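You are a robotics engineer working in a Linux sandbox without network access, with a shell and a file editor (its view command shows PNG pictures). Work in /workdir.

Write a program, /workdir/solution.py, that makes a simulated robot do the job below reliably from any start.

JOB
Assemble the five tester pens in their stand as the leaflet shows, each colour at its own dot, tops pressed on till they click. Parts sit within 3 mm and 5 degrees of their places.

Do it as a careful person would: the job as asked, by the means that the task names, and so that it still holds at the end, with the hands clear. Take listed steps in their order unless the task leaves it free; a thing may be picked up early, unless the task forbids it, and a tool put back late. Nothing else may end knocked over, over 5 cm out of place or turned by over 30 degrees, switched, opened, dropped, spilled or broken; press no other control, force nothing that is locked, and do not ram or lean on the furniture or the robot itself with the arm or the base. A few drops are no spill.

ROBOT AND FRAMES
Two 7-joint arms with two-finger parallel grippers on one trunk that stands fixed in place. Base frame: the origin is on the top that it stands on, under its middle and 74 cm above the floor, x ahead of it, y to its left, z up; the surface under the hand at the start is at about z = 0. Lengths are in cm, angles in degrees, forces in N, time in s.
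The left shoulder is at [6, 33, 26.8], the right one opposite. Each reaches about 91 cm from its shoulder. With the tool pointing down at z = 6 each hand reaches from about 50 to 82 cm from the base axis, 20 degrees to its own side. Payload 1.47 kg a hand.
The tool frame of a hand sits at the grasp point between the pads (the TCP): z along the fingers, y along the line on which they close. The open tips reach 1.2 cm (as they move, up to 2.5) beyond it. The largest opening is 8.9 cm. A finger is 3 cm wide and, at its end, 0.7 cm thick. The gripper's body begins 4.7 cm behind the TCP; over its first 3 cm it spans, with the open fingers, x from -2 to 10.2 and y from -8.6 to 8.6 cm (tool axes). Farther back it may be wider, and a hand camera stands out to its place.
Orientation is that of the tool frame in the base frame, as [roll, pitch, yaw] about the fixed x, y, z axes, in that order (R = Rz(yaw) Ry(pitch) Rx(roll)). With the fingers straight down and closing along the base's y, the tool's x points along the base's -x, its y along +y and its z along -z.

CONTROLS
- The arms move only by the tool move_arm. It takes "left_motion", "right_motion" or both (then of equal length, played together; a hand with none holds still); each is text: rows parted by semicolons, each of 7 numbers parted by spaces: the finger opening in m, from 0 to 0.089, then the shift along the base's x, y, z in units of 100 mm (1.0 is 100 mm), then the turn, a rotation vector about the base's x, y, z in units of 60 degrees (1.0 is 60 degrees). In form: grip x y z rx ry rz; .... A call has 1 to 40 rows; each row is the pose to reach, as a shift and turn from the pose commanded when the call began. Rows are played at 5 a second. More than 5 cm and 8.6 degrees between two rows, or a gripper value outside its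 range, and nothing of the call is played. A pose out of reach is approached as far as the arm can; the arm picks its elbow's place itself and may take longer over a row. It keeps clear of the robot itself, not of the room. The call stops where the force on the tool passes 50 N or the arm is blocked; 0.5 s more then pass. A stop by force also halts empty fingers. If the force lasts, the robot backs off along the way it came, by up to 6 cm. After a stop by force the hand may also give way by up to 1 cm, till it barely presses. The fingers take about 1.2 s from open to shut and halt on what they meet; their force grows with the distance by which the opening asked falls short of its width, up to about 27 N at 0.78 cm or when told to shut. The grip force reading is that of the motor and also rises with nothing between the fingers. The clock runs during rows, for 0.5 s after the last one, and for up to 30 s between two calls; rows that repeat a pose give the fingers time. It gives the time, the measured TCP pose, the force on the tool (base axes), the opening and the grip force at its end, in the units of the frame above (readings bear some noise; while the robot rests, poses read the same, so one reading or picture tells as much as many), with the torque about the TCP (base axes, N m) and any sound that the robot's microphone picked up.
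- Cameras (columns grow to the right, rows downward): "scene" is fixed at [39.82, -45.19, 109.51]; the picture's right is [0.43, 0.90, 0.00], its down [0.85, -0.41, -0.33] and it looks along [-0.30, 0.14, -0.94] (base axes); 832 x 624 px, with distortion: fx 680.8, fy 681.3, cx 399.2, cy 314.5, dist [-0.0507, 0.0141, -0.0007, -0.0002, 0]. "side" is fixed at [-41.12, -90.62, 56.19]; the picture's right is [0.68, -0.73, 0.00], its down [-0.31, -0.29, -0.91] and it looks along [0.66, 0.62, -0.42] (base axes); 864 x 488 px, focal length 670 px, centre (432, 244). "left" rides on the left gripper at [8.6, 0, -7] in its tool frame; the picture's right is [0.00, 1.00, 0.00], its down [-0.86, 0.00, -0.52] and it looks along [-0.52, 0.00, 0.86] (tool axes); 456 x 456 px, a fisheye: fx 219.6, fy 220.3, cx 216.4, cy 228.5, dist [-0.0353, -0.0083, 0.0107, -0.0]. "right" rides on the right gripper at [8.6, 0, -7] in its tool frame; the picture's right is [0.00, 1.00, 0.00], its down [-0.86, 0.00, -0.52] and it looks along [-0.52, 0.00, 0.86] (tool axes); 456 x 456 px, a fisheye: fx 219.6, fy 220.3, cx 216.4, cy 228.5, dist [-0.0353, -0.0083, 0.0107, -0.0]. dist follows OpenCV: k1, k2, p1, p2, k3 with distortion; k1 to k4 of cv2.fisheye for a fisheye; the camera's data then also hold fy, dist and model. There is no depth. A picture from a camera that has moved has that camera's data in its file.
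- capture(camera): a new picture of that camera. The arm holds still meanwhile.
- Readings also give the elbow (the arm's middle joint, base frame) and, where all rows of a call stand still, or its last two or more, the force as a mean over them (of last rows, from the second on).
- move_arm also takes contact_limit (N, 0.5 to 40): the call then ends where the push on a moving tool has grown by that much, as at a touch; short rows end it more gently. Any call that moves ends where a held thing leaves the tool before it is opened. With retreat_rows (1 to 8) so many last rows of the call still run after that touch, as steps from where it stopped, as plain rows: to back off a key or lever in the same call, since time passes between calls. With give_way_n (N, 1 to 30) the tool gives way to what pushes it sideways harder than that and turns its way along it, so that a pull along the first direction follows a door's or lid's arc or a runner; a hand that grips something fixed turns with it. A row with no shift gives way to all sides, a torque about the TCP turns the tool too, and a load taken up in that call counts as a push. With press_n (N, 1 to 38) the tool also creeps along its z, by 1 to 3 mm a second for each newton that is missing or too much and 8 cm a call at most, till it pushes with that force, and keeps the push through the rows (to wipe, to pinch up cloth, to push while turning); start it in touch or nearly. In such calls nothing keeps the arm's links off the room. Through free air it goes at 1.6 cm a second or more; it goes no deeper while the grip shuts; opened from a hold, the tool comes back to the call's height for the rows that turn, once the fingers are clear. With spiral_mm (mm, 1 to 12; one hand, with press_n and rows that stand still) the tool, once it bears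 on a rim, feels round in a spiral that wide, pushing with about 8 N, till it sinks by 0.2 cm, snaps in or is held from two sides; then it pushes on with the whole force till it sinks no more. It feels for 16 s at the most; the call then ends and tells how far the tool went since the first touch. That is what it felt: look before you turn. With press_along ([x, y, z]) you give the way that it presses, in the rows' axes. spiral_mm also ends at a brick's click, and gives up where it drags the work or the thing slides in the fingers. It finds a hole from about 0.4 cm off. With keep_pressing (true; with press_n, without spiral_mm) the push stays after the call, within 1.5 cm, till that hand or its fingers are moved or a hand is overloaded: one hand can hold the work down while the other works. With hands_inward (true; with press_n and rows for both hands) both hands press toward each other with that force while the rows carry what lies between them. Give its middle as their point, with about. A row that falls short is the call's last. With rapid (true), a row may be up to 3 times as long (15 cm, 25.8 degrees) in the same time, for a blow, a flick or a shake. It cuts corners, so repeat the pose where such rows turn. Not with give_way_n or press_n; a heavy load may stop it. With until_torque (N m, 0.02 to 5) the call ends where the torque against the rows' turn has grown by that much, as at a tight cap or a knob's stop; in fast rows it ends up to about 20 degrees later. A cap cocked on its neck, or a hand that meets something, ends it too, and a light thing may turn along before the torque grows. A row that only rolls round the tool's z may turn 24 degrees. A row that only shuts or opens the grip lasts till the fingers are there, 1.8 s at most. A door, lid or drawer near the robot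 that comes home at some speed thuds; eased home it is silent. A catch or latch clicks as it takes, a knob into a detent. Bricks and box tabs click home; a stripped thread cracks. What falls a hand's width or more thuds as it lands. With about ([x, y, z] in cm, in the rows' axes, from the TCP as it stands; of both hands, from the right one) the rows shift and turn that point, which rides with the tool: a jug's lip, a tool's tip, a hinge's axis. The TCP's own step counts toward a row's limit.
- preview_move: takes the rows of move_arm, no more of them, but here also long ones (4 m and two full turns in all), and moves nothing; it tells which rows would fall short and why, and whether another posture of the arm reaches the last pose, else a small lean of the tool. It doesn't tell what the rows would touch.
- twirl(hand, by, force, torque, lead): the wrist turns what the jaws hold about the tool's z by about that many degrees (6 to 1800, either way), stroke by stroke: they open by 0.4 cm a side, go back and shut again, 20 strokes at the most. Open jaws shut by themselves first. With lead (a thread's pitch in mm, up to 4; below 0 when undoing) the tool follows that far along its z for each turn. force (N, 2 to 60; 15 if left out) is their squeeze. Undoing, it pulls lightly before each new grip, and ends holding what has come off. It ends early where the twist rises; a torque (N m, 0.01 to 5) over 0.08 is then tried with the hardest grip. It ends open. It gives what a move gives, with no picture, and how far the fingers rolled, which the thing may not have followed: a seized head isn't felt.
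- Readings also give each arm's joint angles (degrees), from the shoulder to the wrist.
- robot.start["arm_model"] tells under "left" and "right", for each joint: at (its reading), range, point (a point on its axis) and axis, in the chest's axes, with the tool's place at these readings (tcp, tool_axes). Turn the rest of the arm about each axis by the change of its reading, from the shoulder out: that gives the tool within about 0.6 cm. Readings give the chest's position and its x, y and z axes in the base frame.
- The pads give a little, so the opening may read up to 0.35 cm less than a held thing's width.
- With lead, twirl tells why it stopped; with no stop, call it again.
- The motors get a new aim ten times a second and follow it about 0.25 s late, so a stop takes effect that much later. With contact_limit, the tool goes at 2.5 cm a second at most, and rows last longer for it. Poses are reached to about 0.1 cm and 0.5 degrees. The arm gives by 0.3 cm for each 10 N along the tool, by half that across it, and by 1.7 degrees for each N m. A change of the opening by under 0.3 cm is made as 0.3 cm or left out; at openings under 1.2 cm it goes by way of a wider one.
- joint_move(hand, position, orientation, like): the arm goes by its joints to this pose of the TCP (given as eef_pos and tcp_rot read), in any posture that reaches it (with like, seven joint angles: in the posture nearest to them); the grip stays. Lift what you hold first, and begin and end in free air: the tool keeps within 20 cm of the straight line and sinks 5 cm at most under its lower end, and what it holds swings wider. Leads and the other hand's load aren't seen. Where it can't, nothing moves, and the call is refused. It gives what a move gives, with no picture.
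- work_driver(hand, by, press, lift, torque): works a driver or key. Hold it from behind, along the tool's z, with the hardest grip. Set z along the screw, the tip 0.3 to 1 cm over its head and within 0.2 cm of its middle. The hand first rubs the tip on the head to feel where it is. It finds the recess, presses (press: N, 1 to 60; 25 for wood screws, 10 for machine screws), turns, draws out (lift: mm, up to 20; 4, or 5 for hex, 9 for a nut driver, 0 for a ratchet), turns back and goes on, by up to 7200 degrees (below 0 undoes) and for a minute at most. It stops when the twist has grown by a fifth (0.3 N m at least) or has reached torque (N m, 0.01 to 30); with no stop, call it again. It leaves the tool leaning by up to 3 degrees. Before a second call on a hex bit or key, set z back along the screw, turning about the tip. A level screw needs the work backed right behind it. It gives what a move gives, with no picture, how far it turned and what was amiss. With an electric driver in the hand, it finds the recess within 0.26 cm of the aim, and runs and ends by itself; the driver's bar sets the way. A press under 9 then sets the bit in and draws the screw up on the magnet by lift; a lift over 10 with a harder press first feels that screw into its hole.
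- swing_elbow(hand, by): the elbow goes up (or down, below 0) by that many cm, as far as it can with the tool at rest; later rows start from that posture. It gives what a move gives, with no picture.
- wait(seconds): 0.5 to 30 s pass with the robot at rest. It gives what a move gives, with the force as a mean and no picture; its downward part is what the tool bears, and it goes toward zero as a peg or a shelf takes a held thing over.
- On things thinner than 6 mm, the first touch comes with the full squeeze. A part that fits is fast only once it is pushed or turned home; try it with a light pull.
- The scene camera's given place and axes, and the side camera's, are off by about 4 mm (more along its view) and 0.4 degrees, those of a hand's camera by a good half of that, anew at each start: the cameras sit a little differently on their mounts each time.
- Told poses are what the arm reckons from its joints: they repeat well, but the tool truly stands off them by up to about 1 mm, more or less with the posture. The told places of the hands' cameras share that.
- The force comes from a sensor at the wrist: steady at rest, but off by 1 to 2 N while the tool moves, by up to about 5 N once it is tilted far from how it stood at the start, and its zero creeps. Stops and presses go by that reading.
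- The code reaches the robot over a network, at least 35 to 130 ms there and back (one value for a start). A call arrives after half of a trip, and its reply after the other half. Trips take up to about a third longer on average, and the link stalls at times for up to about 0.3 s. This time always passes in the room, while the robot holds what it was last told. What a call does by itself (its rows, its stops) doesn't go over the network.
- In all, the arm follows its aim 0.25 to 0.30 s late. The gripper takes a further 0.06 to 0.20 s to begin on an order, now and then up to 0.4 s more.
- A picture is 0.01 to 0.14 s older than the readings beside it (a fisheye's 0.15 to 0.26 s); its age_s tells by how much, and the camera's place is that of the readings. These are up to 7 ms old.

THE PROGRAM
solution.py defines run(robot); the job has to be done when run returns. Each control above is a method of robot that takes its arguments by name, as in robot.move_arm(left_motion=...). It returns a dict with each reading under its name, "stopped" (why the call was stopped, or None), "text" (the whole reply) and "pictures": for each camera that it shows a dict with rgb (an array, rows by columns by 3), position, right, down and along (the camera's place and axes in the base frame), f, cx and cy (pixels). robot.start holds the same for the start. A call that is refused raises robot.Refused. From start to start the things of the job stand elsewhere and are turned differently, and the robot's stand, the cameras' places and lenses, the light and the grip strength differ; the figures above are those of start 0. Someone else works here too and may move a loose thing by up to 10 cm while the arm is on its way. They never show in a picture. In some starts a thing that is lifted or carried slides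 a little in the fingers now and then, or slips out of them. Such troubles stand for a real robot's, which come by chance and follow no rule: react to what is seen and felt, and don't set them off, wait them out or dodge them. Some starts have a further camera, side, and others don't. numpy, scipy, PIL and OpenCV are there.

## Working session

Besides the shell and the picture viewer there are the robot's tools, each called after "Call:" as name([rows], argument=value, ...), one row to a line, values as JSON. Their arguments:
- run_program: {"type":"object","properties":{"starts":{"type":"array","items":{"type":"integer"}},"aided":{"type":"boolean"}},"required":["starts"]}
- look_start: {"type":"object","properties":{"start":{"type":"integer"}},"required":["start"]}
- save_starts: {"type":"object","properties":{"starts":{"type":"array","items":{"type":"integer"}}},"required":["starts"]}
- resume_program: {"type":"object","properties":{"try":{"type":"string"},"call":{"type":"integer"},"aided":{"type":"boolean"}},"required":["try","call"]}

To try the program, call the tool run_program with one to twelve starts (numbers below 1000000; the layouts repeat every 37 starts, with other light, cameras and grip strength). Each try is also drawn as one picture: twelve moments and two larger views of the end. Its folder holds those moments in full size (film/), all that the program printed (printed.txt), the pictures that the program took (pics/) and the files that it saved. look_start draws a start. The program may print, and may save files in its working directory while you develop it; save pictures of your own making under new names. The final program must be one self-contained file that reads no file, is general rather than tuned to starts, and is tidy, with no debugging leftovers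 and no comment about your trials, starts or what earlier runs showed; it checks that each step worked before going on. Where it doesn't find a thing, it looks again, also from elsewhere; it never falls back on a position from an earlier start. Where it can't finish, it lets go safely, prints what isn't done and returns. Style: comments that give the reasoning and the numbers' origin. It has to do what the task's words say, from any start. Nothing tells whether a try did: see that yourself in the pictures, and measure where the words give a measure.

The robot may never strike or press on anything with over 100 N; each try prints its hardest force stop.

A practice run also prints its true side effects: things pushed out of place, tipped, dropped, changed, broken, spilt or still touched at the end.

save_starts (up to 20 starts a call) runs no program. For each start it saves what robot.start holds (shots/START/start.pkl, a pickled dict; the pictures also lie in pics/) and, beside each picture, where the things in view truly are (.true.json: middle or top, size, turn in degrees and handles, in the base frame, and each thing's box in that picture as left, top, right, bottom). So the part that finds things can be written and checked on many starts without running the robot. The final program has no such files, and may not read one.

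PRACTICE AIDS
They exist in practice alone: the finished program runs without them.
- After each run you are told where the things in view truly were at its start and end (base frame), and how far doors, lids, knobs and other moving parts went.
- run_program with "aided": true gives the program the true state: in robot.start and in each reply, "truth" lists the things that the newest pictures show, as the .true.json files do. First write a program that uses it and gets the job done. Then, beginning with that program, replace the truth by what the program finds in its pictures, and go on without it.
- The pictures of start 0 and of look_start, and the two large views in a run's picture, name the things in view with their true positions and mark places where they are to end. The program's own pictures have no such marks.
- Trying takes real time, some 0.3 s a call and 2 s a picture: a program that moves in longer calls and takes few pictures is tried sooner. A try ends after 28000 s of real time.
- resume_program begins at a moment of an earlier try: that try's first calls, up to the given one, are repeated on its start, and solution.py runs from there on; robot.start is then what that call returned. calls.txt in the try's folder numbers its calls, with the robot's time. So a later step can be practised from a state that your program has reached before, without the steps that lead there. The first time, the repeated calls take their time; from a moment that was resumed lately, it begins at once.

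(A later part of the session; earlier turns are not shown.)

```bash
cd /workdir; cat src/00_head.py src/10_geometry.py src/20_body.py src/30_motion.py
```

```text
import collections
import functools
import itertools

import cv2
import numpy as np
from scipy import ndimage
from scipy.optimize import least_squares
from scipy.spatial.transform import Rotation
# ---------------------------------------------------------------- geometry

UP = np.array([0.0, 0.0, 1.0])


def unit(v):
    v = np.asarray(v, float)
    return v / np.maximum(np.linalg.norm(v, axis=-1, keepdims=True), 1e-12)


def turn(axis, degrees):
    return Rotation.from_rotvec(unit(axis) * np.radians(degrees)).as_matrix()


def heading(degrees):
    return np.stack(np.broadcast_arrays(np.cos(np.radians(degrees)), np.sin(np.radians(degrees)), 0.0), -1)


def bearing(v):
    return np.degrees(np.arctan2(v[1], v[0]))


def tool_axes(z, x):
    """The tool's orientation with the fingers along z and the camera's side toward x."""
    z = unit(z)
    x = unit(np.asarray(x, float) - z * np.dot(x, z))
    return np.column_stack([x, np.cross(z, x), z])


def angle_between(Ra, Rb):
    return np.degrees(Rotation.from_matrix(Ra @ Rb.T).magnitude())


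class Box:
    def __init__(self, centre, axes, size):
        self.centre, self.axes, self.half = np.asarray(centre, float), axes, np.asarray(size, float) / 2
        self.bound = np.linalg.norm(self.half)

    def distance(self, points):
        d = np.abs((points - self.centre) @ self.axes) - self.half
        outside = np.maximum(d, 0)
        return np.sqrt(np.einsum('...i,...i', outside, outside)) + np.minimum(d.max(-1), 0)

    def hides(self, points, eye):
        """Whether the box lies between the eye and each point."""
        start, ray = (eye - self.centre) @ self.axes, (points - eye) @ self.axes + 1e-9
        a, b = (-self.half - start) / ray, (self.half - start) / ray
        enters, leaves = np.minimum(a, b).max(-1), np.maximum(a, b).min(-1)
        return (enters < leaves) & (enters < 1) & (leaves > 0)


class Rod:
    """A cylinder with flat ends from a to b."""

    def __init__(self, a, b, radius):
        a, b = np.asarray(a, float), np.asarray(b, float)
        self.centre, self.axis, self.radius = (a + b) / 2, unit(b - a), radius
        self.half = np.linalg.norm(b - a) / 2
        self.bound = self.half + radius

    def distance(self, points):
        d = points - self.centre
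        s = d @ self.axis
        across = np.sqrt(np.maximum(np.einsum('...i,...i', d, d) - s * s, 0)) - self.radius
        along = np.abs(s) - self.half
        return np.hypot(np.maximum(across, 0), np.maximum(along, 0)) + np.minimum(np.maximum(across, along), 0)

    def hides(self, points, eye):
        axes = tool_axes(self.axis, eye - self.centre)
        return Box(self.centre, axes, 2 * np.array([self.radius, self.radius, self.half])).hides(points, eye)


class Place:
    """A level frame."""

    def __init__(self, origin, yaw):
        self.origin, self.yaw, self.axes = np.asarray(origin, float), yaw, turn(UP, yaw)

    def at(self, points):
        return self.origin + points @ self.axes.T

    def box(self, centre, size):
        return Box(self.at(centre), self.axes, size)

    def moved(self, change):
        return Place(self.origin + change[:3], self.yaw + change[3])

    def grid(self, half_x, half_y, pitch):
        x, y = (np.arange(-round(half / pitch), round(half / pitch) + 1) * pitch for half in (half_x, half_y))
        return self.at(np.stack(np.broadcast_arrays(x[:, None], y, 0), -1))


def ramp(x, low, high):
    return np.clip((x - low) / (high - low), 0, 1)


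def clearance(solids, points, radii):
    """The least gap between the solids and each set of balls (sets x balls x 3)."""
    gap = np.full(points.shape[:-1], 99.0)
    for solid in solids:
        gap = np.minimum(gap, solid.distance(points))
    return (gap - radii).min(-1)
# ---------------------------------------------------------------- the robot's body

# Balls that cover the right arm, fitted to its outline in the cameras; the left arm is its mirror image.
# Each row: link, place from the shoulder with all joints at zero, radius.
ARM_BALLS = np.array([
    (0, 0, 0, -24, 5.5), (0, 0, 0, -18, 4.8), (0, 0, 0, -12, 5.0),
    (1, 0, 0, -6, 5.2), (1, 0, -2.5, 0, 5.5), (1, 0, 3, 0, 5.5),
    (2, 0, 7.5, 0, 5.2), (2, 0, 7.5, 6, 4.8), (2, 0, 3.5, 12, 5.2), (2, 0, -2, 12, 5.2), (2, 0, 0, 17, 5.0),
    (3, 0, 0, 22, 5.0), (3, 5.25, 2.5, 29.3, 5.0), (3, 5.25, -2.5, 29.3, 5.0),
    (4, 5.25, -7, 29.3, 4.6), (4, 2, -7.5, 34, 4.2), (4, -2.5, -7, 38, 4.5), (4, -2.5, 0, 38, 4.8),
    (4, -2.5, 0, 44, 4.6),
    (5, -2.5, 0, 49, 4.6), (5, -2.5, -4, 54, 3.6), (5, -2.5, -7, 58.5, 3.2), (5, -2.5, -6.5, 63.55, 4.2),
    (6, -2.5, -1, 63.55, 4.4), (6, -2.5, 4, 63.55, 4.4), (6, -10.1, 0, 61, 4.5), (6, -10.1, 0, 67, 4.3),
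    (7, -10.1, 0, 72, 4.2)])
# The gripper's housing, its connector box, and the camera on its bracket (tool frame: x, y, z, radius).
PALM_BALLS = np.array([
    (0, 0, -6.7, 2.3), (0, 3.2, -6.7, 2.3), (0, -3.2, -6.7, 2.3), (0, 2.3, -10, 3.4), (0, -2.3, -10, 3.4),
    (0, 0, -13.5, 4.3), (-4.2, 1, -10, 2.3), (-4.2, -1, -10, 2.3), (6, 0, -11.3, 1.3), (9.3, 0, -8.2, 2.6)])
# One finger: x, distance outward from its pad, z from its tip, radius. It is 0.7 cm thick at the tip and
# 1.35 cm from 1.2 cm back. Bare points let the corners come within a millimetre of the work.
FINGER_POINTS = np.array(
    [(x, out, z, 0) for x in np.linspace(-1.5, 1.5, 7) for z, thick in ((0, 0.7), (-0.6, 0.85)) for out in (0, thick)]
    + [(x, out, z, 0) for x in np.linspace(-1.5, 1.5, 5) for out in (0, 1.35) for z in (-1.2, -2.1, -3.0, -3.9)])
KNUCKLE_BALLS = np.array([(0.5, 0.9, -5.0, 1.05), (-0.5, 0.9, -5.0, 1.05), (0, 2.6, -5.6, 1.2), (0, 3.9, -6.8, 1.4)])
FINGER_BALLS = np.array([(x, 0.55, z, 0.95) for x in (-0.8, 0.8) for z in (-0.7, -2.1, -3.5)])
# The camera mast between the arms, with the bracket at its foot and the head on top.
MAST = [Box([1, 0, 6.5], np.eye(3), [19, 11, 13]), Rod([0, 0, 10], [-20, 0, 75], 2.5),
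        Box([-14, 0, 78], np.eye(3), [16, 24, 14])]
# The room that the robot itself keeps free of its grippers around each arm's foot (from preview_move).
FEET = [Rod([6, y, -20], [6, y, top], radius) for y in (-33, 33) for top, radius in ((9.5, 8.0), (25, 7.2))]
CAMERA_PLACE = np.array([8.6, 0.0, -7.0])


def finger_reach(opening):
    """How far the tips stand beyond the TCP: they swing on 5.5 cm links, from 2.5 cm to 1.2 cm when open."""
    return np.sqrt(5.5 ** 2 - (opening / 2 - 0.9) ** 2) - 3.0


def both_fingers(shape, opening):
    """The points of both fingers in the tool frame, for one opening or for each of several."""
    one = shape + np.stack(np.broadcast_arrays(0, opening / 2, finger_reach(opening), 0), -1)[..., None, :]
    return np.concatenate([one, one * [1, -1, 1, 1]], -2)


def hand_balls(opening):
    return np.vstack([PALM_BALLS, both_fingers(np.vstack([KNUCKLE_BALLS, FINGER_BALLS]), opening)])


def placed(points, positions, orientations):
    """Points of the tool frame in the base frame, for each of several tool poses."""
    return points[..., :3] @ np.swapaxes(orientations, -1, -2) + positions[..., None, :]


class Arm:
    """Kinematics of one arm, for many postures at once (rows of seven joint angles)."""

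    def __init__(self, model, chest):
        R, t, points, axes = np.eye(3), np.zeros(3), [], []
        for axis, point, at in zip(model['axis'], model['point'], model['at']):
            points.append(R @ point + t)
            axes.append(R @ unit(axis))
            back = turn(axis, -at)
            R, t = R @ back, t + R @ (point - back @ point)
        self.points, self.axes = np.array(points) + chest, np.array(axes)
        self.tcp = R @ model['tcp'] + t + chest
        self.tool = Rotation.from_matrix(R @ np.transpose(model['tool_axes'])).as_matrix()
        self.low, self.high = np.transpose(model['range'])
        self.cross = np.array([np.cross(np.eye(3), axis) for axis in self.axes])
        self.mirror = np.sign(self.axes[0, 2])
        self.link = ARM_BALLS[:, 0].astype(int)
        self.balls = self.points[0] + ARM_BALLS[:, 1:4] * [1, self.mirror, 1]

    def frames(self, q):
        q = np.radians(np.atleast_2d(q))[..., None, None]
        steps = np.eye(3) + np.sin(q) * self.cross + (1 - np.cos(q)) * (self.cross @ self.cross)
        R, t = np.empty((len(q), 8, 3, 3)), np.zeros((len(q), 8, 3))
        R[:, 0] = np.eye(3)
        for i, point in enumerate(self.points):
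            R[:, i + 1] = R[:, i] @ steps[:, i]
            t[:, i + 1] = t[:, i] + R[:, i] @ point - R[:, i + 1] @ point
        return R, t

    def pose(self, q):
        R, t = self.frames(q)
        return R[:, 7] @ self.tcp + t[:, 7], R[:, 7] @ self.tool

    def jacobian(self, q):
        """Also the pose. A radian of turn is weighed as 20 cm, the length of the hand."""
        R, t = self.frames(q)
        position = R[:, 7] @ self.tcp + t[:, 7]
        axes = np.einsum('nkij,kj->nki', R[:, :7], self.axes)
        points = np.einsum('nkij,kj->nki', R[:, :7], self.points) + t[:, :7]
        J = np.concatenate([np.cross(axes, position[:, None] - points), 20 * axes], 2)
        return J, position, R[:, 7] @ self.tool

    def solve(self, positions, orientations, q, steps=30):
        """Damped least squares from the postures q. Gives the postures and which of them reach their pose."""
        q = np.array(np.atleast_2d(q), float)
        for _ in range(steps):
            J, position, R = self.jacobian(q)
            twist = Rotation.from_matrix(orientations @ np.swapaxes(R, 1, 2)).as_rotvec()
            error = np.hstack([positions - position, 20 * twist])
            if np.abs(error).max() < 0.01:
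                break
            step = np.degrees(J @ np.linalg.solve(np.swapaxes(J, 1, 2) @ J + np.eye(6), error[..., None]))[..., 0]
            step *= np.minimum(1, 25 / np.maximum(np.abs(step).max(1), 1e-9))[:, None]
            q = np.clip(q + step, self.low, self.high)
        return q, np.linalg.norm(error, axis=1) < 0.06

    def slack(self, q):
        """Degrees left to the nearest joint limit."""
        return np.minimum(q - self.low, self.high - q).min(-1)

    def agility(self, q):
        """The least speed of the tool per joint speed (cm a radian); it goes to zero at a singular posture."""
        J = self.jacobian(q)[0]
        return np.sqrt(np.maximum(np.linalg.eigvalsh(np.swapaxes(J, 1, 2) @ J)[:, 0], 0))

    def body(self, q, on_tool):
        """Centres and radii of the arm's balls, followed by those that ride on the tool."""
        R, t = self.frames(q)
        arm = np.einsum('nkij,kj->nki', R[:, self.link], self.balls) + t[:, self.link]
        tool = placed(on_tool, R[:, 7] @ self.tcp + t[:, 7], R[:, 7] @ self.tool)
        return np.concatenate([arm, tool], 1), np.concatenate([ARM_BALLS[:, 4], on_tool[:, 3]])

    def own_gap(self, centres, radii):
        """The least gap between links of this arm that can fold against each other, beyond what the robot itself
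        insists on: 0.7 cm at the hand and 2.2 cm at the forearm."""
        link = np.concatenate([self.link, np.full(len(radii) - len(self.link), 8)])
        i, j = np.nonzero((link[:, None] <= 2) & (link >= 5) | (link[:, None] <= 4) & (link == 8))
        least = radii[i] + radii[j] + np.where(link[j] == 8, 0.7, 2.2)
        return (np.linalg.norm(centres[:, i] - centres[:, j], axis=-1) - least).min(-1)
# ---------------------------------------------------------------- moving

class Trouble(Exception):
    """A step did not work out; the caller may look again and retry."""


class Balls:
    def __init__(self, centres, radii):
        self.centres, self.radii = centres, radii

    def distance(self, points):
        squared = (np.einsum('...i,...i', points, points)[..., None] - 2 * points @ self.centres.T
                   + np.einsum('ki,ki->k', self.centres, self.centres))
        return (np.sqrt(np.maximum(squared, 0)) - self.radii).min(-1)


def apart(a, b):
    """How far postures differ, in degrees weighed by how much of the arm each joint moves."""
    return np.linalg.norm((a - b) * [1.5, 1.5, 1, 1.2, 0.6, 0.6, 0.4], axis=-1)


def passable(a, b, fit):
    return fit(np.linspace(a, b, int(apart(a, b) / 2) + 3)[1:-1]).all()


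def join_postures(start, goal, fit, random):
    """A chain of postures with only fit ones between them, or None. Two trees grow from the ends in turn, toward
    each other and toward chance postures ever farther from the straight way."""
    trees = [[start]], [[goal]]
    for growth in range(160):
        tree, other = trees[growth % 2], trees[1 - growth % 2]
        noise = random.normal(0, min(15 + 2 * growth, 90), (12, 7)) * random.uniform(0.2, 1, (12, 1))
        chance = start + random.uniform(-0.3, 1.3, (12, 1)).clip(0, 1) * (goal - start) + noise
        aims = np.vstack([chain[-1] for chain in other[-6:]] + [chance])
        tips = np.array([chain[-1] for chain in tree])
        nearest = apart(aims[:, None], tips).argmin(1)
        shares = np.minimum(np.arange(2, 50, 2) / (apart(aims, tips[nearest])[:, None] + 1e-9), 1)
        ways = tips[nearest, None] + shares[..., None] * (aims - tips[nearest])[:, None]
        clear = np.cumprod(fit(ways.reshape(-1, 7)).reshape(shares.shape), 1).sum(1)
        for k, met in enumerate(other[-6:]):
            if clear[k] == shares.shape[1] and shares[k, -1] == 1:
                return (tree[nearest[k]] + met[::-1])[::1 - growth % 2 * 2]
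        tree += [tree[nearest[k]] + [ways[k, clear[k] - 2]] for k in np.nonzero(clear > 2)[0][::-1]]
    return None


def shortened(chain, fit, random):
    """Cuts the chain's corners wherever that is clear, and then leaves out the postures that aren't needed."""
    for _ in range(40):
        i, j = np.sort(random.integers(1, len(chain), 2))
        a, b = (chain[k] + random.random() * (chain[k - 1] - chain[k]) for k in (i, j))
        if i < j and passable(a, b, fit):
            chain = chain[:i] + [a, b] + chain[j:]
    kept = [0]
    while kept[-1] < len(chain) - 1:
        kept.append(next(k for k in range(len(chain) - 1, 0, -1)
                         if k == kept[-1] + 1 or passable(chain[kept[-1]], chain[k], fit)))
    return [chain[k] for k in kept]


class Hand:
    """One arm with its gripper and camera. `readings` is shared by both hands; `held` is the part in the fingers,
    in the tool frame."""

    # Resting posture: drawn back over its own foot with the hand 65 cm up, above the other arm's work.
    REST = np.array([15.0, -45.0, 0.0, 105.0, 0.0, 40.0, 0.0])

    def __init__(self, robot, side, readings):
        self.robot, self.side, self.readings = robot, side, readings
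        self.arm = Arm(robot.start['arm_model'][side], np.array(robot.start['chest position']))
        self.opening = min(readings[side + '_width'], 8.9)
        self.held, self.grip, self.other = None, 0, None
        self.mount, self.white = np.zeros(6), np.ones(3)
        self.random, self.heard = np.random.default_rng(0), ''

    position = property(lambda self: np.array(self.readings[self.side + '_eef_pos']))
    R = property(lambda self: Rotation.from_euler('xyz', self.readings[self.side + '_tcp_rot'], True).as_matrix())
    q = property(lambda self: np.array(self.readings[self.side + '_joint angles']))
    width = property(lambda self: self.readings[self.side + '_width'])
    parked = property(lambda self: np.abs(self.q - self.REST).max() < 12)
    load = property(lambda self: self.held.in_room(self.position, self.R))

    def shape(self):
        """Balls that cover the gripper and what it carries."""
        return np.vstack([hand_balls(max(self.opening, self.width))] + ([self.held.balls()] if self.held else []))

    def as_solid(self, q):
        centres, radii = self.arm.body(q, hand_balls(self.opening))
        return Balls(centres[0], radii)

    def gaps(self, q, on_tool, solids, other_q=None):
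        """The least gap to the things around, the mast, the other arm and itself, for each posture. The robot
        halts some way off its own body, so those gaps count as less."""
        centres, radii = self.arm.body(q, on_tool)
        other = self.other.as_solid(self.other.q if other_q is None else other_q)
        free = np.count_nonzero(self.arm.link <= 1)
        around, body = (clearance(these, centres[:, free:], radii[free:]) for these in (solids, MAST + [other]))
        return np.min([around, body - 1.5, self.arm.own_gap(centres, radii)], 0)

    def shift(self, shift, twist=np.zeros(3), step=2.5, rest=1, **options):
        """Goes straight by `shift` in rows of `step` cm (6 degrees at most) and stands for `rest` rows."""
        count = int(np.clip(np.ceil(max(np.linalg.norm(shift) / step, np.linalg.norm(twist) / 6)), 1, 40 - rest))
        shares = np.minimum(np.arange(1, count + rest + 1) / count, 1)
        rows = '; '.join(' '.join('%.5f' % v for v in [self.opening / 100, *(shift * s / 10), *(twist * s / 60)])
                         for s in shares)
        try:
            reply = self.robot.move_arm(**{self.side + '_motion': rows}, **options)
        except self.robot.Refused as refusal:
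            raise Trouble('a move was refused: %s' % refusal)
        self.readings.update(reply)
        self.heard += ' '.join(line for line in reply['text'].splitlines() if line.startswith('heard'))
        return reply

    def reach(self, position, R, **options):
        """A straight move through free air, which has to arrive."""
        twist = Rotation.from_matrix(R @ self.R.T).as_rotvec(degrees=True)
        reply = self.shift(position - self.position, twist * (np.linalg.norm(twist) > 0.3), **options)
        if reply['stopped'] or np.linalg.norm(self.position - position) > 0.5 or angle_between(self.R, R) > 2.5:
            raise Trouble('the %s hand was stopped short' % self.side)

    def aim(self, point, target):
        """Brings a point of the tool frame to the target. Joint friction leaves each move about 0.05 cm off,
        so smaller errors are not worth a further move."""
        for _ in range(3):
            error = target - self.position - self.R @ point
            if np.linalg.norm(error[:2]) < 0.06 and abs(error[2]) < 0.15:
                break
            self.shift(error * (1 if np.linalg.norm(error) > 0.2 else 0.8), step=1.5)

    def set_opening(self, opening):
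        if abs(opening - self.opening) > 0.05:
            self.opening = opening
            self.shift(np.zeros(3), rest=3)

    def look(self):
        """A picture is up to 0.26 s old, so the arm first has to stand still."""
        self.robot.wait(seconds=0.5)
        picture = self.robot.capture(camera=self.side)['pictures'][self.side]
        return View(picture, gripper_outline(self.position, self.R, self.width), self.mount, self.white)

    def route(self, goal, solids, detour):
        """Postures from here to the goal whose straight joint moves keep 2.2 cm clear, or less near an end that is
        itself closer. They go round singular postures, where the robot refuses joint moves, and straighten the wrist
        only high above everything, as the robot may then swing into another posture than the one asked."""
        ends, shape = np.array([self.q, goal]), self.shape()
        gaps, agility = self.gaps(ends, shape, solids) - 0.3, min(3.5, 0.85 * self.arm.agility(ends).min())
        bend = min(18, 0.85 * np.abs(ends[:, 5]).min())

        def fit(q):
            need, (x, _, z) = np.minimum(2.2, (gaps + 0.02 * apart(q[:, None], ends)).min(1)), self.arm.pose(q)[0].T
            return ((self.gaps(q, shape, solids) > need) & (self.arm.agility(q) > agility) & (self.arm.slack(q) > -0.5)
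                    & (x > -15) & ((z > 32) | (np.abs(q[:, 5]) > bend)))

        if not detour and passable(*ends, fit):
            return list(ends)
        chain = join_postures(*ends, fit, self.random)
        if chain is None:
            raise Trouble('no free way for the %s arm' % self.side)
        return chain if detour else shortened(chain, fit, self.random)

    def travel(self, goal, solids):
        """Moves by the joints along a planned route, in legs so short that the arm takes them straight.
        Where a leg is refused or ends in another posture, a new route with shorter legs is planned from there."""
        for attempt, longest in enumerate((45, 25, 15, 15, 45)):
            nodes = self.route(goal, solids, detour=attempt > 1)
            legs = [a + share * (b - a) for a, b in zip(nodes, nodes[1:]) for share in np.linspace(
                0, 1, 1 + int(np.ceil(np.abs((b - a) * [1, 1, 1, 1, 0.8, 0.8, 0.5]).max() / longest - 0.01)))[1:]]
            if all(self.joint_step(q) for q in legs):
                return
        raise Trouble('the %s arm did not arrive' % self.side)

    def joint_step(self, q):
        position, R = (v[0] for v in self.arm.pose(q))
        try:
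            reply = self.robot.joint_move(hand=self.side, position=position.tolist(), like=q.tolist(),
                                          orientation=Rotation.from_matrix(R).as_euler('xyz', True).tolist())
        except self.robot.Refused:
            return False
        self.readings.update(reply)
        if reply['stopped']:
            raise Trouble('the %s arm was stopped on its way' % self.side)
        return np.abs(self.q - q).max() < 20

    def postures(self, stations, R, on_tool, solids, seeds):
        """Postures for several tool poses, each to be taken through its stations (poses x stations x 3).

        Gives for each pose and seed the posture at the first station and a cost (inf where it won't do).
        Room to the joint limits matters: near one the controller throws the elbow about to get further.
        A wrist bent backward is slow to get into and out of.
        """
        arm, count = self.arm, len(R)
        stations, R = np.repeat(stations, seeds, 0), np.repeat(R, seeds, 0)
        wrist = stations[:, -1] - 25 * R[:, :, 2] - arm.points[0]
        toward = arm.mirror * np.degrees(np.arctan2(wrist[:, 1], wrist[:, 0]))
        q = self.random.normal([0, -10, 0, 125, 0, 60, 0], [30, 20, 0, 15, 60, 35, 110], (len(R), 7))
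        q[:, 2] = -q[:, 0]
        q[:, 0] += toward
        q[::seeds] = self.q
        q, cost = np.clip(q, arm.low + 10, arm.high - 10), np.zeros(len(R))
        live = np.arange(len(R))
        for k in range(stations.shape[1] - 1, -1, -1):
            last = k == stations.shape[1] - 1
            found, reached = arm.solve(stations[live, k], R[live], q[live], 30 if last else 8)
            good = reached & (arm.slack(found) > 4) & (last | (np.abs(found - q[live]).max(1) < 35))
            live, found = live[good], found[good]
            if not len(live):
                break
            gap, agility = self.gaps(found, on_tool, solids, self.REST), arm.agility(found)
            strain = (np.maximum(0, 1 - arm.slack(found) / 25) ** 2 * 3 + np.maximum(0, 1 - gap / 5) ** 2 * 3
                      + np.maximum(0, 1 - agility / 8) ** 2 * 3 + np.maximum(0, np.abs(found[:, 1]) - 60) / 60
                      + 0.7 * (found[:, 5] < 0))
            q[live], cost[live] = found, np.maximum(cost[live], strain)
            live = live[(gap > 0.8) & (agility > 3)]
            if not len(live):
                break
        result = np.full(len(R), np.inf)
        result[live] = cost[live]
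        return q.reshape(count, seeds, 7), result.reshape(count, seeds)
```

```bash
cd /workdir; cat src/40_parts.py src/45_kit.py src/50_holds.py
```

```text
# ---------------------------------------------------------------- the parts

COLOURS = ('black', 'blue', 'red', 'green', 'orange')
# Each part as cylinders (from, to, radius) along its axis, counted from the end that points down in the pen.
# The last one is white or clear, the others have the pen's colour. All sizes are measured in rectified pictures.
SHAPES = {'barrel': ((0, 1.0, 0.35), (1.0, 2.0, 0.48), (2.0, 5.7, 0.62), (5.7, 11.8, 0.58)),
          'refill': ((0.6, 9.0, 0.23), (9.0, 10.5, 0.3)),
          'top': ((0, 0.8, 0.4), (0.8, 2.8, 0.65), (2.8, 3.6, 0.43))}


class Part:
    def __init__(self, kind, colour, tip, axis):
        self.kind, self.colour, self.tip, self.axis = kind, colour, np.asarray(tip, float), unit(axis)
        self.length, self.radius = SHAPES[kind][-1][1], max(r for _, _, r in SHAPES[kind])

    key = property(lambda self: (self.kind, self.colour))
    name = property(lambda self: '%s %s' % (self.colour, self.kind))
    centre = property(lambda self: self.at(self.length / 2))
    upright = property(lambda self: self.axis[2] > 0.9)

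    def at(self, along):
        return self.tip + np.multiply.outer(along, self.axis)

    def placed(self, tip, axis):
        return Part(self.kind, self.colour, tip, axis)

    def in_tool(self, position, R):
        return self.placed((self.tip - position) @ R, self.axis @ R)

    def in_room(self, position, R):
        return self.placed(position + R @ self.tip, R @ self.axis)

    def moved(self, change, pivot, axes=np.eye(3)):
        """Shifted, and turned about the pivot, by six figures (cm and degrees) in the given axes."""
        R = Rotation.from_rotvec(axes @ change[3:], degrees=True).as_matrix()
        return self.placed(pivot + R @ (self.tip - pivot) + axes @ change[:3], R @ self.axis)

    def solids(self):
        return [Rod(self.at(a), self.at(b), r) for a, b, r in SHAPES[self.kind]]

    def outline(self):
        """Points round a lying part as it is seen from above, counted from its middle."""
        aside = unit(np.cross(UP, self.axis))
        return np.array([self.at(s) + k * r * aside for a, b, r in SHAPES[self.kind] for s in np.linspace(a, b, 5)
                         for k in (-1, 1)]) - self.centre

    def balls(self):
        along = np.linspace(0.3, self.length - 0.3, int(self.length) + 2)
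        return np.column_stack([self.at(along), np.full(len(along), self.radius + 0.1)])
# ---------------------------------------------------------------- the kit

# The stand, from the middle of its top: five holes and, 2.8 cm beside them, five coloured dots.
ROW = np.arange(2, -3, -1) * 4.2
HOLES, DOTS = (np.array([(x, y, 0) for y in ROW]) for x in (0.8, -2.0))
DISCS, DISC_RADIUS = np.vstack([HOLES, DOTS]), 0.67
STAND = np.array([7.0, 23.0, 5.0])
# The board, from the middle of its top, with the wooden pieces on it (middle, size): the tops' rack, the refills'
# block and the barrels' two rails.
BOARD = np.array([18.0, 77.0, 0.9])
WOOD = (((-4.25, -26, 0.8), (3.5, 21, 1.6)), ((3.75, -26, 2.1), (3.5, 21, 4.2)),
        ((-3.0, 26, 0.8), (1.2, 21, 1.6)), ((3.5, 26, 0.8), (1.2, 21, 1.6)))
# Where the middle one of five parts is kept on the board: its tip and its axis.
KEPT = {'barrel': ((-5.8, 26, 1.8), (1, 0, 0)), 'refill': ((3.75, -26, 0.4), UP), 'top': ((-4.25, -26, 0.8), UP)}
# Height over the stand's top of each fitted part's tip, and of the rim that it goes through.
SEAT = {'barrel': -4.4, 'refill': -4.3, 'top': 6.6}
RIM = {'barrel': 0.0, 'refill': 7.4, 'top': 7.4}


class Surroundings:
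    """What may stand around the free zones: nothing steeper than 2 in 1, nor higher than the leaflet (27 cm)."""

    def __init__(self, *zones):
        self.zones = [Rod([6, y, -200], [6, y, 200], 16) for y in (-33, 33)] + list(zones)

    def outside(self, points):
        return np.min([zone.distance(points) for zone in self.zones], 0)

    def distance(self, points):
        return np.maximum(points[..., 2] - 27, (points[..., 2] - 2 * self.outside(points)) / np.sqrt(5))

    def admit(self, point):
        """Where a part is seen lying in the open, there is room for the fingers too."""
        if self.outside(point) > -3:
            self.zones.append(Rod(point - 200 * UP, point + 200 * UP, 4))


def wall(direction, distance):
    """Everything beyond that distance along a level direction."""
    return Box(np.multiply(direction, distance + 100), tool_axes(UP, direction), [200, 600, 600])


def room_around(board):
    """The arms stay low only over the board and toward the robot, as the leaflet stands 1.5 cm behind it and other
    work beside it. They also keep from the wall behind the table and from the doorway beyond its left end."""
    x, y, _ = board.origin
    return [Surroundings(board.box([-39.7, 0, 0], [100, 99, 400])), wall([1, 0, 0], x + 36), wall([0, 1, 0], 62),
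            Box([x + 46, y + 111, 0], np.eye(3), [100, 100, 400])]


class Kit:
    """Where the board and the stand are. `order` names the colour of each dot."""

    def __init__(self, board, stand, order):
        self.board, self.stand, self.order = board, stand, order

    table = property(lambda self: Box((self.board.origin[2] - BOARD[2] - 5) * UP, np.eye(3), [400, 400, 10]))
    plate = property(lambda self: self.board.box(-BOARD[2] / 2 * UP, BOARD))
    holder = property(lambda self: self.stand.box(-STAND[2] / 2 * UP, STAND))
    wood = property(lambda self: [self.board.box(*piece) for piece in WOOD])
    walls = property(lambda self: [self.holder] + self.wood)
    solids = property(lambda self: [self.table, self.plate] + self.walls)

    def hole(self, colour):
        return self.stand.at(HOLES[self.order.index(colour)])

    def fitted(self, kind, colour):
        return Part(kind, colour, self.hole(colour) + SEAT[kind] * UP, UP)

    def slots(self, kind, colour):
        tip, axis = KEPT[kind]
        return [Part(kind, colour, self.board.at(np.add(tip, [0, y, 0])), self.board.axes @ axis) for y in ROW]

    def spots(self):
        """Flat places to lay a part on: on the table at the board's ends and on the robot's side, and between the
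        emptied rails."""
        ends = (-11, 42.5), (-3, 42.5), (1, 46.5), (5, 42.5)
        spots = self.board.at(np.array([(x, side * y, 0) for x, y in ends for side in (-1, 1)]
                                       + [(-13.5, y, 0) for y in range(-32, 33, 16)] + [(0.25, 22, 0), (0.25, 30, 0)]))
        return spots[clearance(FEET + MAST, spots[:, None], 0) > 8]

    def floor(self, points):
        """The height of what a lying part rests on at these points; on the rails that is their notches."""
        height = np.full(points.shape[:-1], self.board.origin[2] - BOARD[2])
        for box, notch in zip([self.plate] + self.walls, (0, 0, 0, 0, 0.4, 0.4)):
            over = (np.abs((points - box.centre) @ box.axes) < box.half)[..., :2].all(-1)
            height = np.where(over, np.maximum(height, box.centre[2] + box.half[2] - notch), height)
        return height

    def lying(self, kind, colour, middle, yaw):
        """The part as it comes to rest there: at the slope that brings its middle lowest."""
        part = Part(kind, colour, middle, heading(yaw))
        along, radius = np.array([(s, r) for a, b, r in SHAPES[kind] for s in np.linspace(a + 0.15, b - 0.15, 7)]).T
        along -= part.length / 2
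        slopes = np.radians(np.arange(-30, 31))[:, None]
        # A step too high to lean on is a wall, and the part's end only seems to be over it.
        floor, level = self.floor(part.at(along)), self.floor(part.tip)
        floor[floor > level + 0.3 * part.length] = level
        heights = (floor + radius * np.cos(slopes) - along * np.sin(slopes)).max(1)
        best = np.argmin(heights + 0.02 * np.abs(slopes[:, 0]))
        axis = part.axis * np.cos(slopes[best]) + UP * np.sin(slopes[best])
        return part.placed([*middle[:2], heights[best]] - axis * part.length / 2, axis)
# ---------------------------------------------------------------- ways to hold a part

# Holds with the pads on the part's sides, from which it can be fitted. The fingers lean from square to its axis
# (0 degrees) toward its upper end (90); their leading corner lies `along` the axis and `depth` past it. A lying
# part has to be stood up, and a lean near 45 shares that quarter turn between taking and fitting.
# Each row: lean, along, depth, cost (how much less sure it is than the best).
SQUARE = {('barrel', False): ((40, 6.9, 1.1, 0), (35, 6.5, 1.0, 0.1), (30, 7.3, 1.0, 0.1), (40, 11.3, 1.2, 0.5),
                              (40, 7.0, 0.48, 2), (25, 7.4, 0.48, 2), (10, 7.7, 0.48, 2)),
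          ('barrel', True): ((90, 9.6, 1.5, 0), (70, 10.0, 1.1, 0.5), (50, 10.6, 1.1, 1)),
          ('refill', False): ((30, 10.2, 0.22, 0), (15, 10.4, 0.22, 0), (0, 11.5, 0.22, 0)),
          ('refill', True): ((90, 9.1, 1.5, 0), (70, 9.5, 1.0, 0.7), (50, 9.9, 0.9, 1.5)),
          ('top', False): ((30, 2.5, 0.55, 0), (38, 2.3, 0.55, 0.2), (45, 2.3, 0.55, 0.5), (22, 2.8, 0.55, 0.2),
                           (0, 3.9, 0.55, 0.3)),
          ('top', True): ((90, 1.4, 1.5, 0), (75, 1.9, 1.1, 0.5), (60, 2.4, 1.1, 1))}
# Gaps below the first figure rule a pose out; the second covers what seeing and moving are commonly off by.
LEAST_GAP, GOOD_GAP = 0.12, 0.4
# Among lying parts the fingers come down to 0.1 cm over the floor. Leaning ones need less room there.
FLOOR_GAP = 0.1
LEANS = np.outer((1, -1), (0.1, 10, 18, 25, 32, 40)).ravel()


class Hold:
    """A tool pose at a part, with the opening to come with and the one at which the fingers should meet it.
    Holds of one `style` have the part in the same place in the hand."""

    def __init__(self, part, position, R, opening, width, cost, style=None):
        self.part, self.position, self.R = part, position, R
        self.opening, self.width, self.cost, self.style = opening, width, cost, style

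    held = property(lambda self: self.gripped(self.part.in_tool(self.position, self.R), self.width))

    @staticmethod
    def gripped(part, width):
        """The pads centre a part (tool frame) and, unless they hold it from end to end, turn it square to them."""
        axis = part.axis if width > 2 else unit(part.axis * [1, 0, 1])
        return part.placed(part.centre * [1, 0, 1] - axis * part.length / 2, axis)

    def following(self, part):
        """The same hold on the part as it is seen to lie now."""
        swing = turn(UP, bearing(part.axis) - bearing(self.part.axis))
        position = part.centre + swing @ (self.position - self.part.centre)
        return Hold(part, position, swing @ self.R, self.opening, self.width, self.cost, self.style)

    def resembles(self, other):
        """Within 1.5 cm and 25 degrees."""
        return np.linalg.norm(self.position - other.position) < 1.5 and np.sum(self.R * other.R) > 2.81


def square_holds(part):
    width = 2 * part.radius
    if part.upright:
        normals = [unit(np.cross(part.axis, heading(a))) for a in range(0, 360, 15)]
    else:
        normals = [unit(UP - part.axis * part.axis[2])]
    holds = []
    for (lean, along, depth, cost), flip in itertools.product(SQUARE[part.kind, part.upright], (1, -1)):
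        c, s = np.cos(np.radians(lean)), np.sin(np.radians(lean))
        for normal in normals:
            R = tool_axes(-c * normal - s * part.axis, flip * (c * part.axis - s * normal))
            position = part.at(along) - depth * normal - R @ [1.5 * flip, 0, finger_reach(width)]
            holds.append(Hold(part, position, R, width + 1.0, width, cost, (lean, along, flip)))
    return holds


def on_corner(corner, yaw, lean, opening):
    """Tool poses with the fingers' low corners about these points, leaning by `lean` toward the heading `yaw`.
    A negative lean does the same with the hand turned half round."""
    side = np.where(np.signbit(lean), -1, 1)[:, None]
    c, s = np.cos(np.radians(lean))[:, None], np.abs(np.sin(np.radians(lean)))[:, None]
    z, x = -c * UP - s * heading(yaw), side * (c * heading(yaw) - s * UP)
    return corner - 1.5 * side * x - finger_reach(opening)[:, None] * z, np.stack([x, np.cross(z, x), z], -1)


def on_pad(along, lean, height):
    """How far inside a leaning pad's edges a point lies, at this height over its low corner and this far along
    the way it leans."""
    lean = np.radians(np.abs(lean))
    return np.minimum(along + np.minimum(height / np.tan(lean), 3 * np.cos(lean)), height * np.tan(lean) - along)


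def loose_holds(part):
    """Holds that are only good for lifting a lying part out of a corner. The fingers may close at any slant to
    its axis: it then turns between the pads until they meet its sides, or it is held from end to end."""
    yaw, lean, middle = (v.ravel() for v in np.meshgrid(np.arange(0, 360, 5), LEANS, np.arange(-3, 1, 0.1)))
    along, across = heading(yaw) @ part.outline().T + middle[:, None], heading(yaw + 90) @ part.outline().T
    slant = np.degrees(np.arcsin(np.abs(heading(yaw + 90) @ part.axis).clip(0, 1)))
    depth = part.radius - FLOOR_GAP
    inside, centred = on_pad(along, lean[:, None], depth), on_pad(middle, lean, depth)
    # Its middle should meet the pads, the more so the more it has to turn. At a steep slant both far corners must too.
    corners = np.minimum(*(np.where(v > v.max(1, keepdims=True) - 0.12, inside, -1).max(1) for v in (across, -across)))
    margin = np.where(slant > 40, np.minimum(corners, centred), centred + 0.5 - slant / 45)
    passed = on_pad(along, lean[:, None], 2 * depth) > -0.3
    low, high = np.where(passed, across, 0).min(1), np.where(passed, across, 0).max(1)
    width = np.where(slant > 70, high - low, 2 * part.radius)
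    corner = part.centre + heading(yaw + 90) * (low + high)[:, None] / 2 - heading(yaw) * middle[:, None] - depth * UP
    position, R = on_corner(corner, yaw, lean, width)
    # The pads' front edge should also be 0.4 cm past its axis, or it may be squeezed out.
    bite = depth * np.cos(np.radians(lean)) + middle * np.sin(np.radians(np.abs(lean)))
    cost = (np.abs(lean) / 40 + np.minimum(slant / 45, 0.3 + (90 - slant) / 30) + 3 * np.maximum(0, 0.9 - margin)
            + 8 * np.maximum(0, 0.42 - bite))
    return [Hold(part, position[k], R[k], high[k] - low[k] + 0.7, width[k], cost[k], (yaw[k] // 30, lean[k]))
            for k in np.nonzero(margin > 0.3)[0]]


def pad_pushes(point, way, depth):
    """Tool poses that push along the way with one finger's pad, whose low corner is `depth` under the point.
    The other finger goes ahead: beyond what is pushed or, with the hand tilted back, over it."""
    holds = []
    for (opening, tilt), side in itertools.product(((8.5, 14), (5.0, 24), (8.5, 0), (5.5, 0), (5.5, -20)), (90, -90)):
        lean, middle = (v.ravel() for v in np.meshgrid(LEANS, np.arange(-3, 1, 0.15)))
        yaw, lifted = np.full(len(lean), bearing(way) + side), turn(np.cross(way, UP), tilt)
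        position, R = on_corner(unit(way) * opening / 2, yaw, lean, np.full(len(lean), opening))
        corner = point - heading(yaw) * middle[:, None] + (0.7 * np.sin(np.radians(max(tilt, 0))) - depth) * UP
        margin = on_pad(middle, lean, depth)
        cost = np.abs(lean) / 40 + abs(tilt) / 30 + 2 * np.maximum(0, 1.2 - margin)
        holds += [Hold(None, corner[k] + lifted @ position[k], lifted @ R[k], opening, opening, cost[k],
                       (opening, tilt, side, lean[k])) for k in np.nonzero(margin > 0.2)[0]]
    return holds


def gripper_gaps(positions, R, openings, widths, solids):
    """The least gap from the gripper to the solids, as it comes down from above and closes, for each pose."""
    finger = np.vstack([FINGER_POINTS, KNUCKLE_BALLS])
    tips = finger[finger[:, 2] == 0]
    palm = PALM_BALLS + [0, 0, 0, 0.4]
    gaps, live = np.full(len(R), 9.0), np.arange(len(R))
    for shape, opening, rise in ((tips, openings, 0), (tips, widths, 0), (palm, None, 0), (finger, openings, 0),
                                 (finger, widths, 0), (finger, openings, 1.5), (finger, openings, 4), (palm, None, 4)):
        if not len(live):
            break
        balls = shape if opening is None else both_fingers(shape, opening[live])
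        points = placed(balls, positions[live] + rise * UP, R[live])
        middle = points.mean((0, 1))
        span = np.linalg.norm(points - middle, axis=-1).max() + balls[..., 3].max()
        near = [solid for solid in solids if solid.distance(middle) < span + 1]
        gaps[live] = np.minimum(gaps[live], clearance(near, points, balls[..., 3]))
        live = live[gaps[live] > LEAST_GAP]
    return gaps


def clear_holds(holds, solids, shifts=(0,)):
    """Those of the holds that keep clear of the solids at each of the shifts, the narrow ones at a higher cost,
    best first."""
    if not holds:
        return []
    positions, *rest = (np.array([getattr(hold, name) for hold in holds])
                        for name in ('position', 'R', 'opening', 'width'))
    gaps = np.min([gripper_gaps(positions + shift, *rest, solids + FEET) for shift in shifts], 0)
    for hold, gap in zip(holds, gaps):
        hold.cost += 8 * max(0, GOOD_GAP - gap) + 0.5 * max(0, 1 - gap)
    return sorted((hold for hold, gap in zip(holds, gaps) if gap > LEAST_GAP), key=lambda hold: hold.cost)


def by_style(holds):
    styles = {}
    for hold in holds:
        styles.setdefault(hold.style, []).append(hold)
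    return list(styles.values())


def standing_holds(held, tip, width):
    """Tool poses that stand the held part (tool frame) upright with its tip there, one for each 6 degrees."""
    part = held.placed(tip, UP)
    own = tool_axes(held.axis, [0, 1, 0])
    turns = [tool_axes(UP, heading(a)) @ own.T for a in range(0, 360, 6)]
    return [Hold(part, tip - R @ held.tip, R, width + 0.8, width, 0) for R in turns]


def lying_holds(held, R, kit, spot, width):
    """Tool poses that lay the held part flat on the spot, tilted as by R, one for each 15 degrees. A part that was
    taken loosely may sit 1.3 cm off along its axis, so it is better if both its ends have that much room."""
    holds = []
    for yaw in range(0, 360, 15):
        part, turned = kit.lying(*held.key, spot, yaw), turn(UP, yaw - bearing(R @ held.axis)) @ R
        cost = 3 * max(0, 0.5 - clearance(kit.walls, part.at(np.array([-1.3, part.length + 1.3])), 0))
        if abs(part.axis[2]) < 0.05:
            holds.append(Hold(part, part.centre - turned @ held.centre, turned, width + 1.0, width, cost, (*spot, yaw)))
    return holds
```

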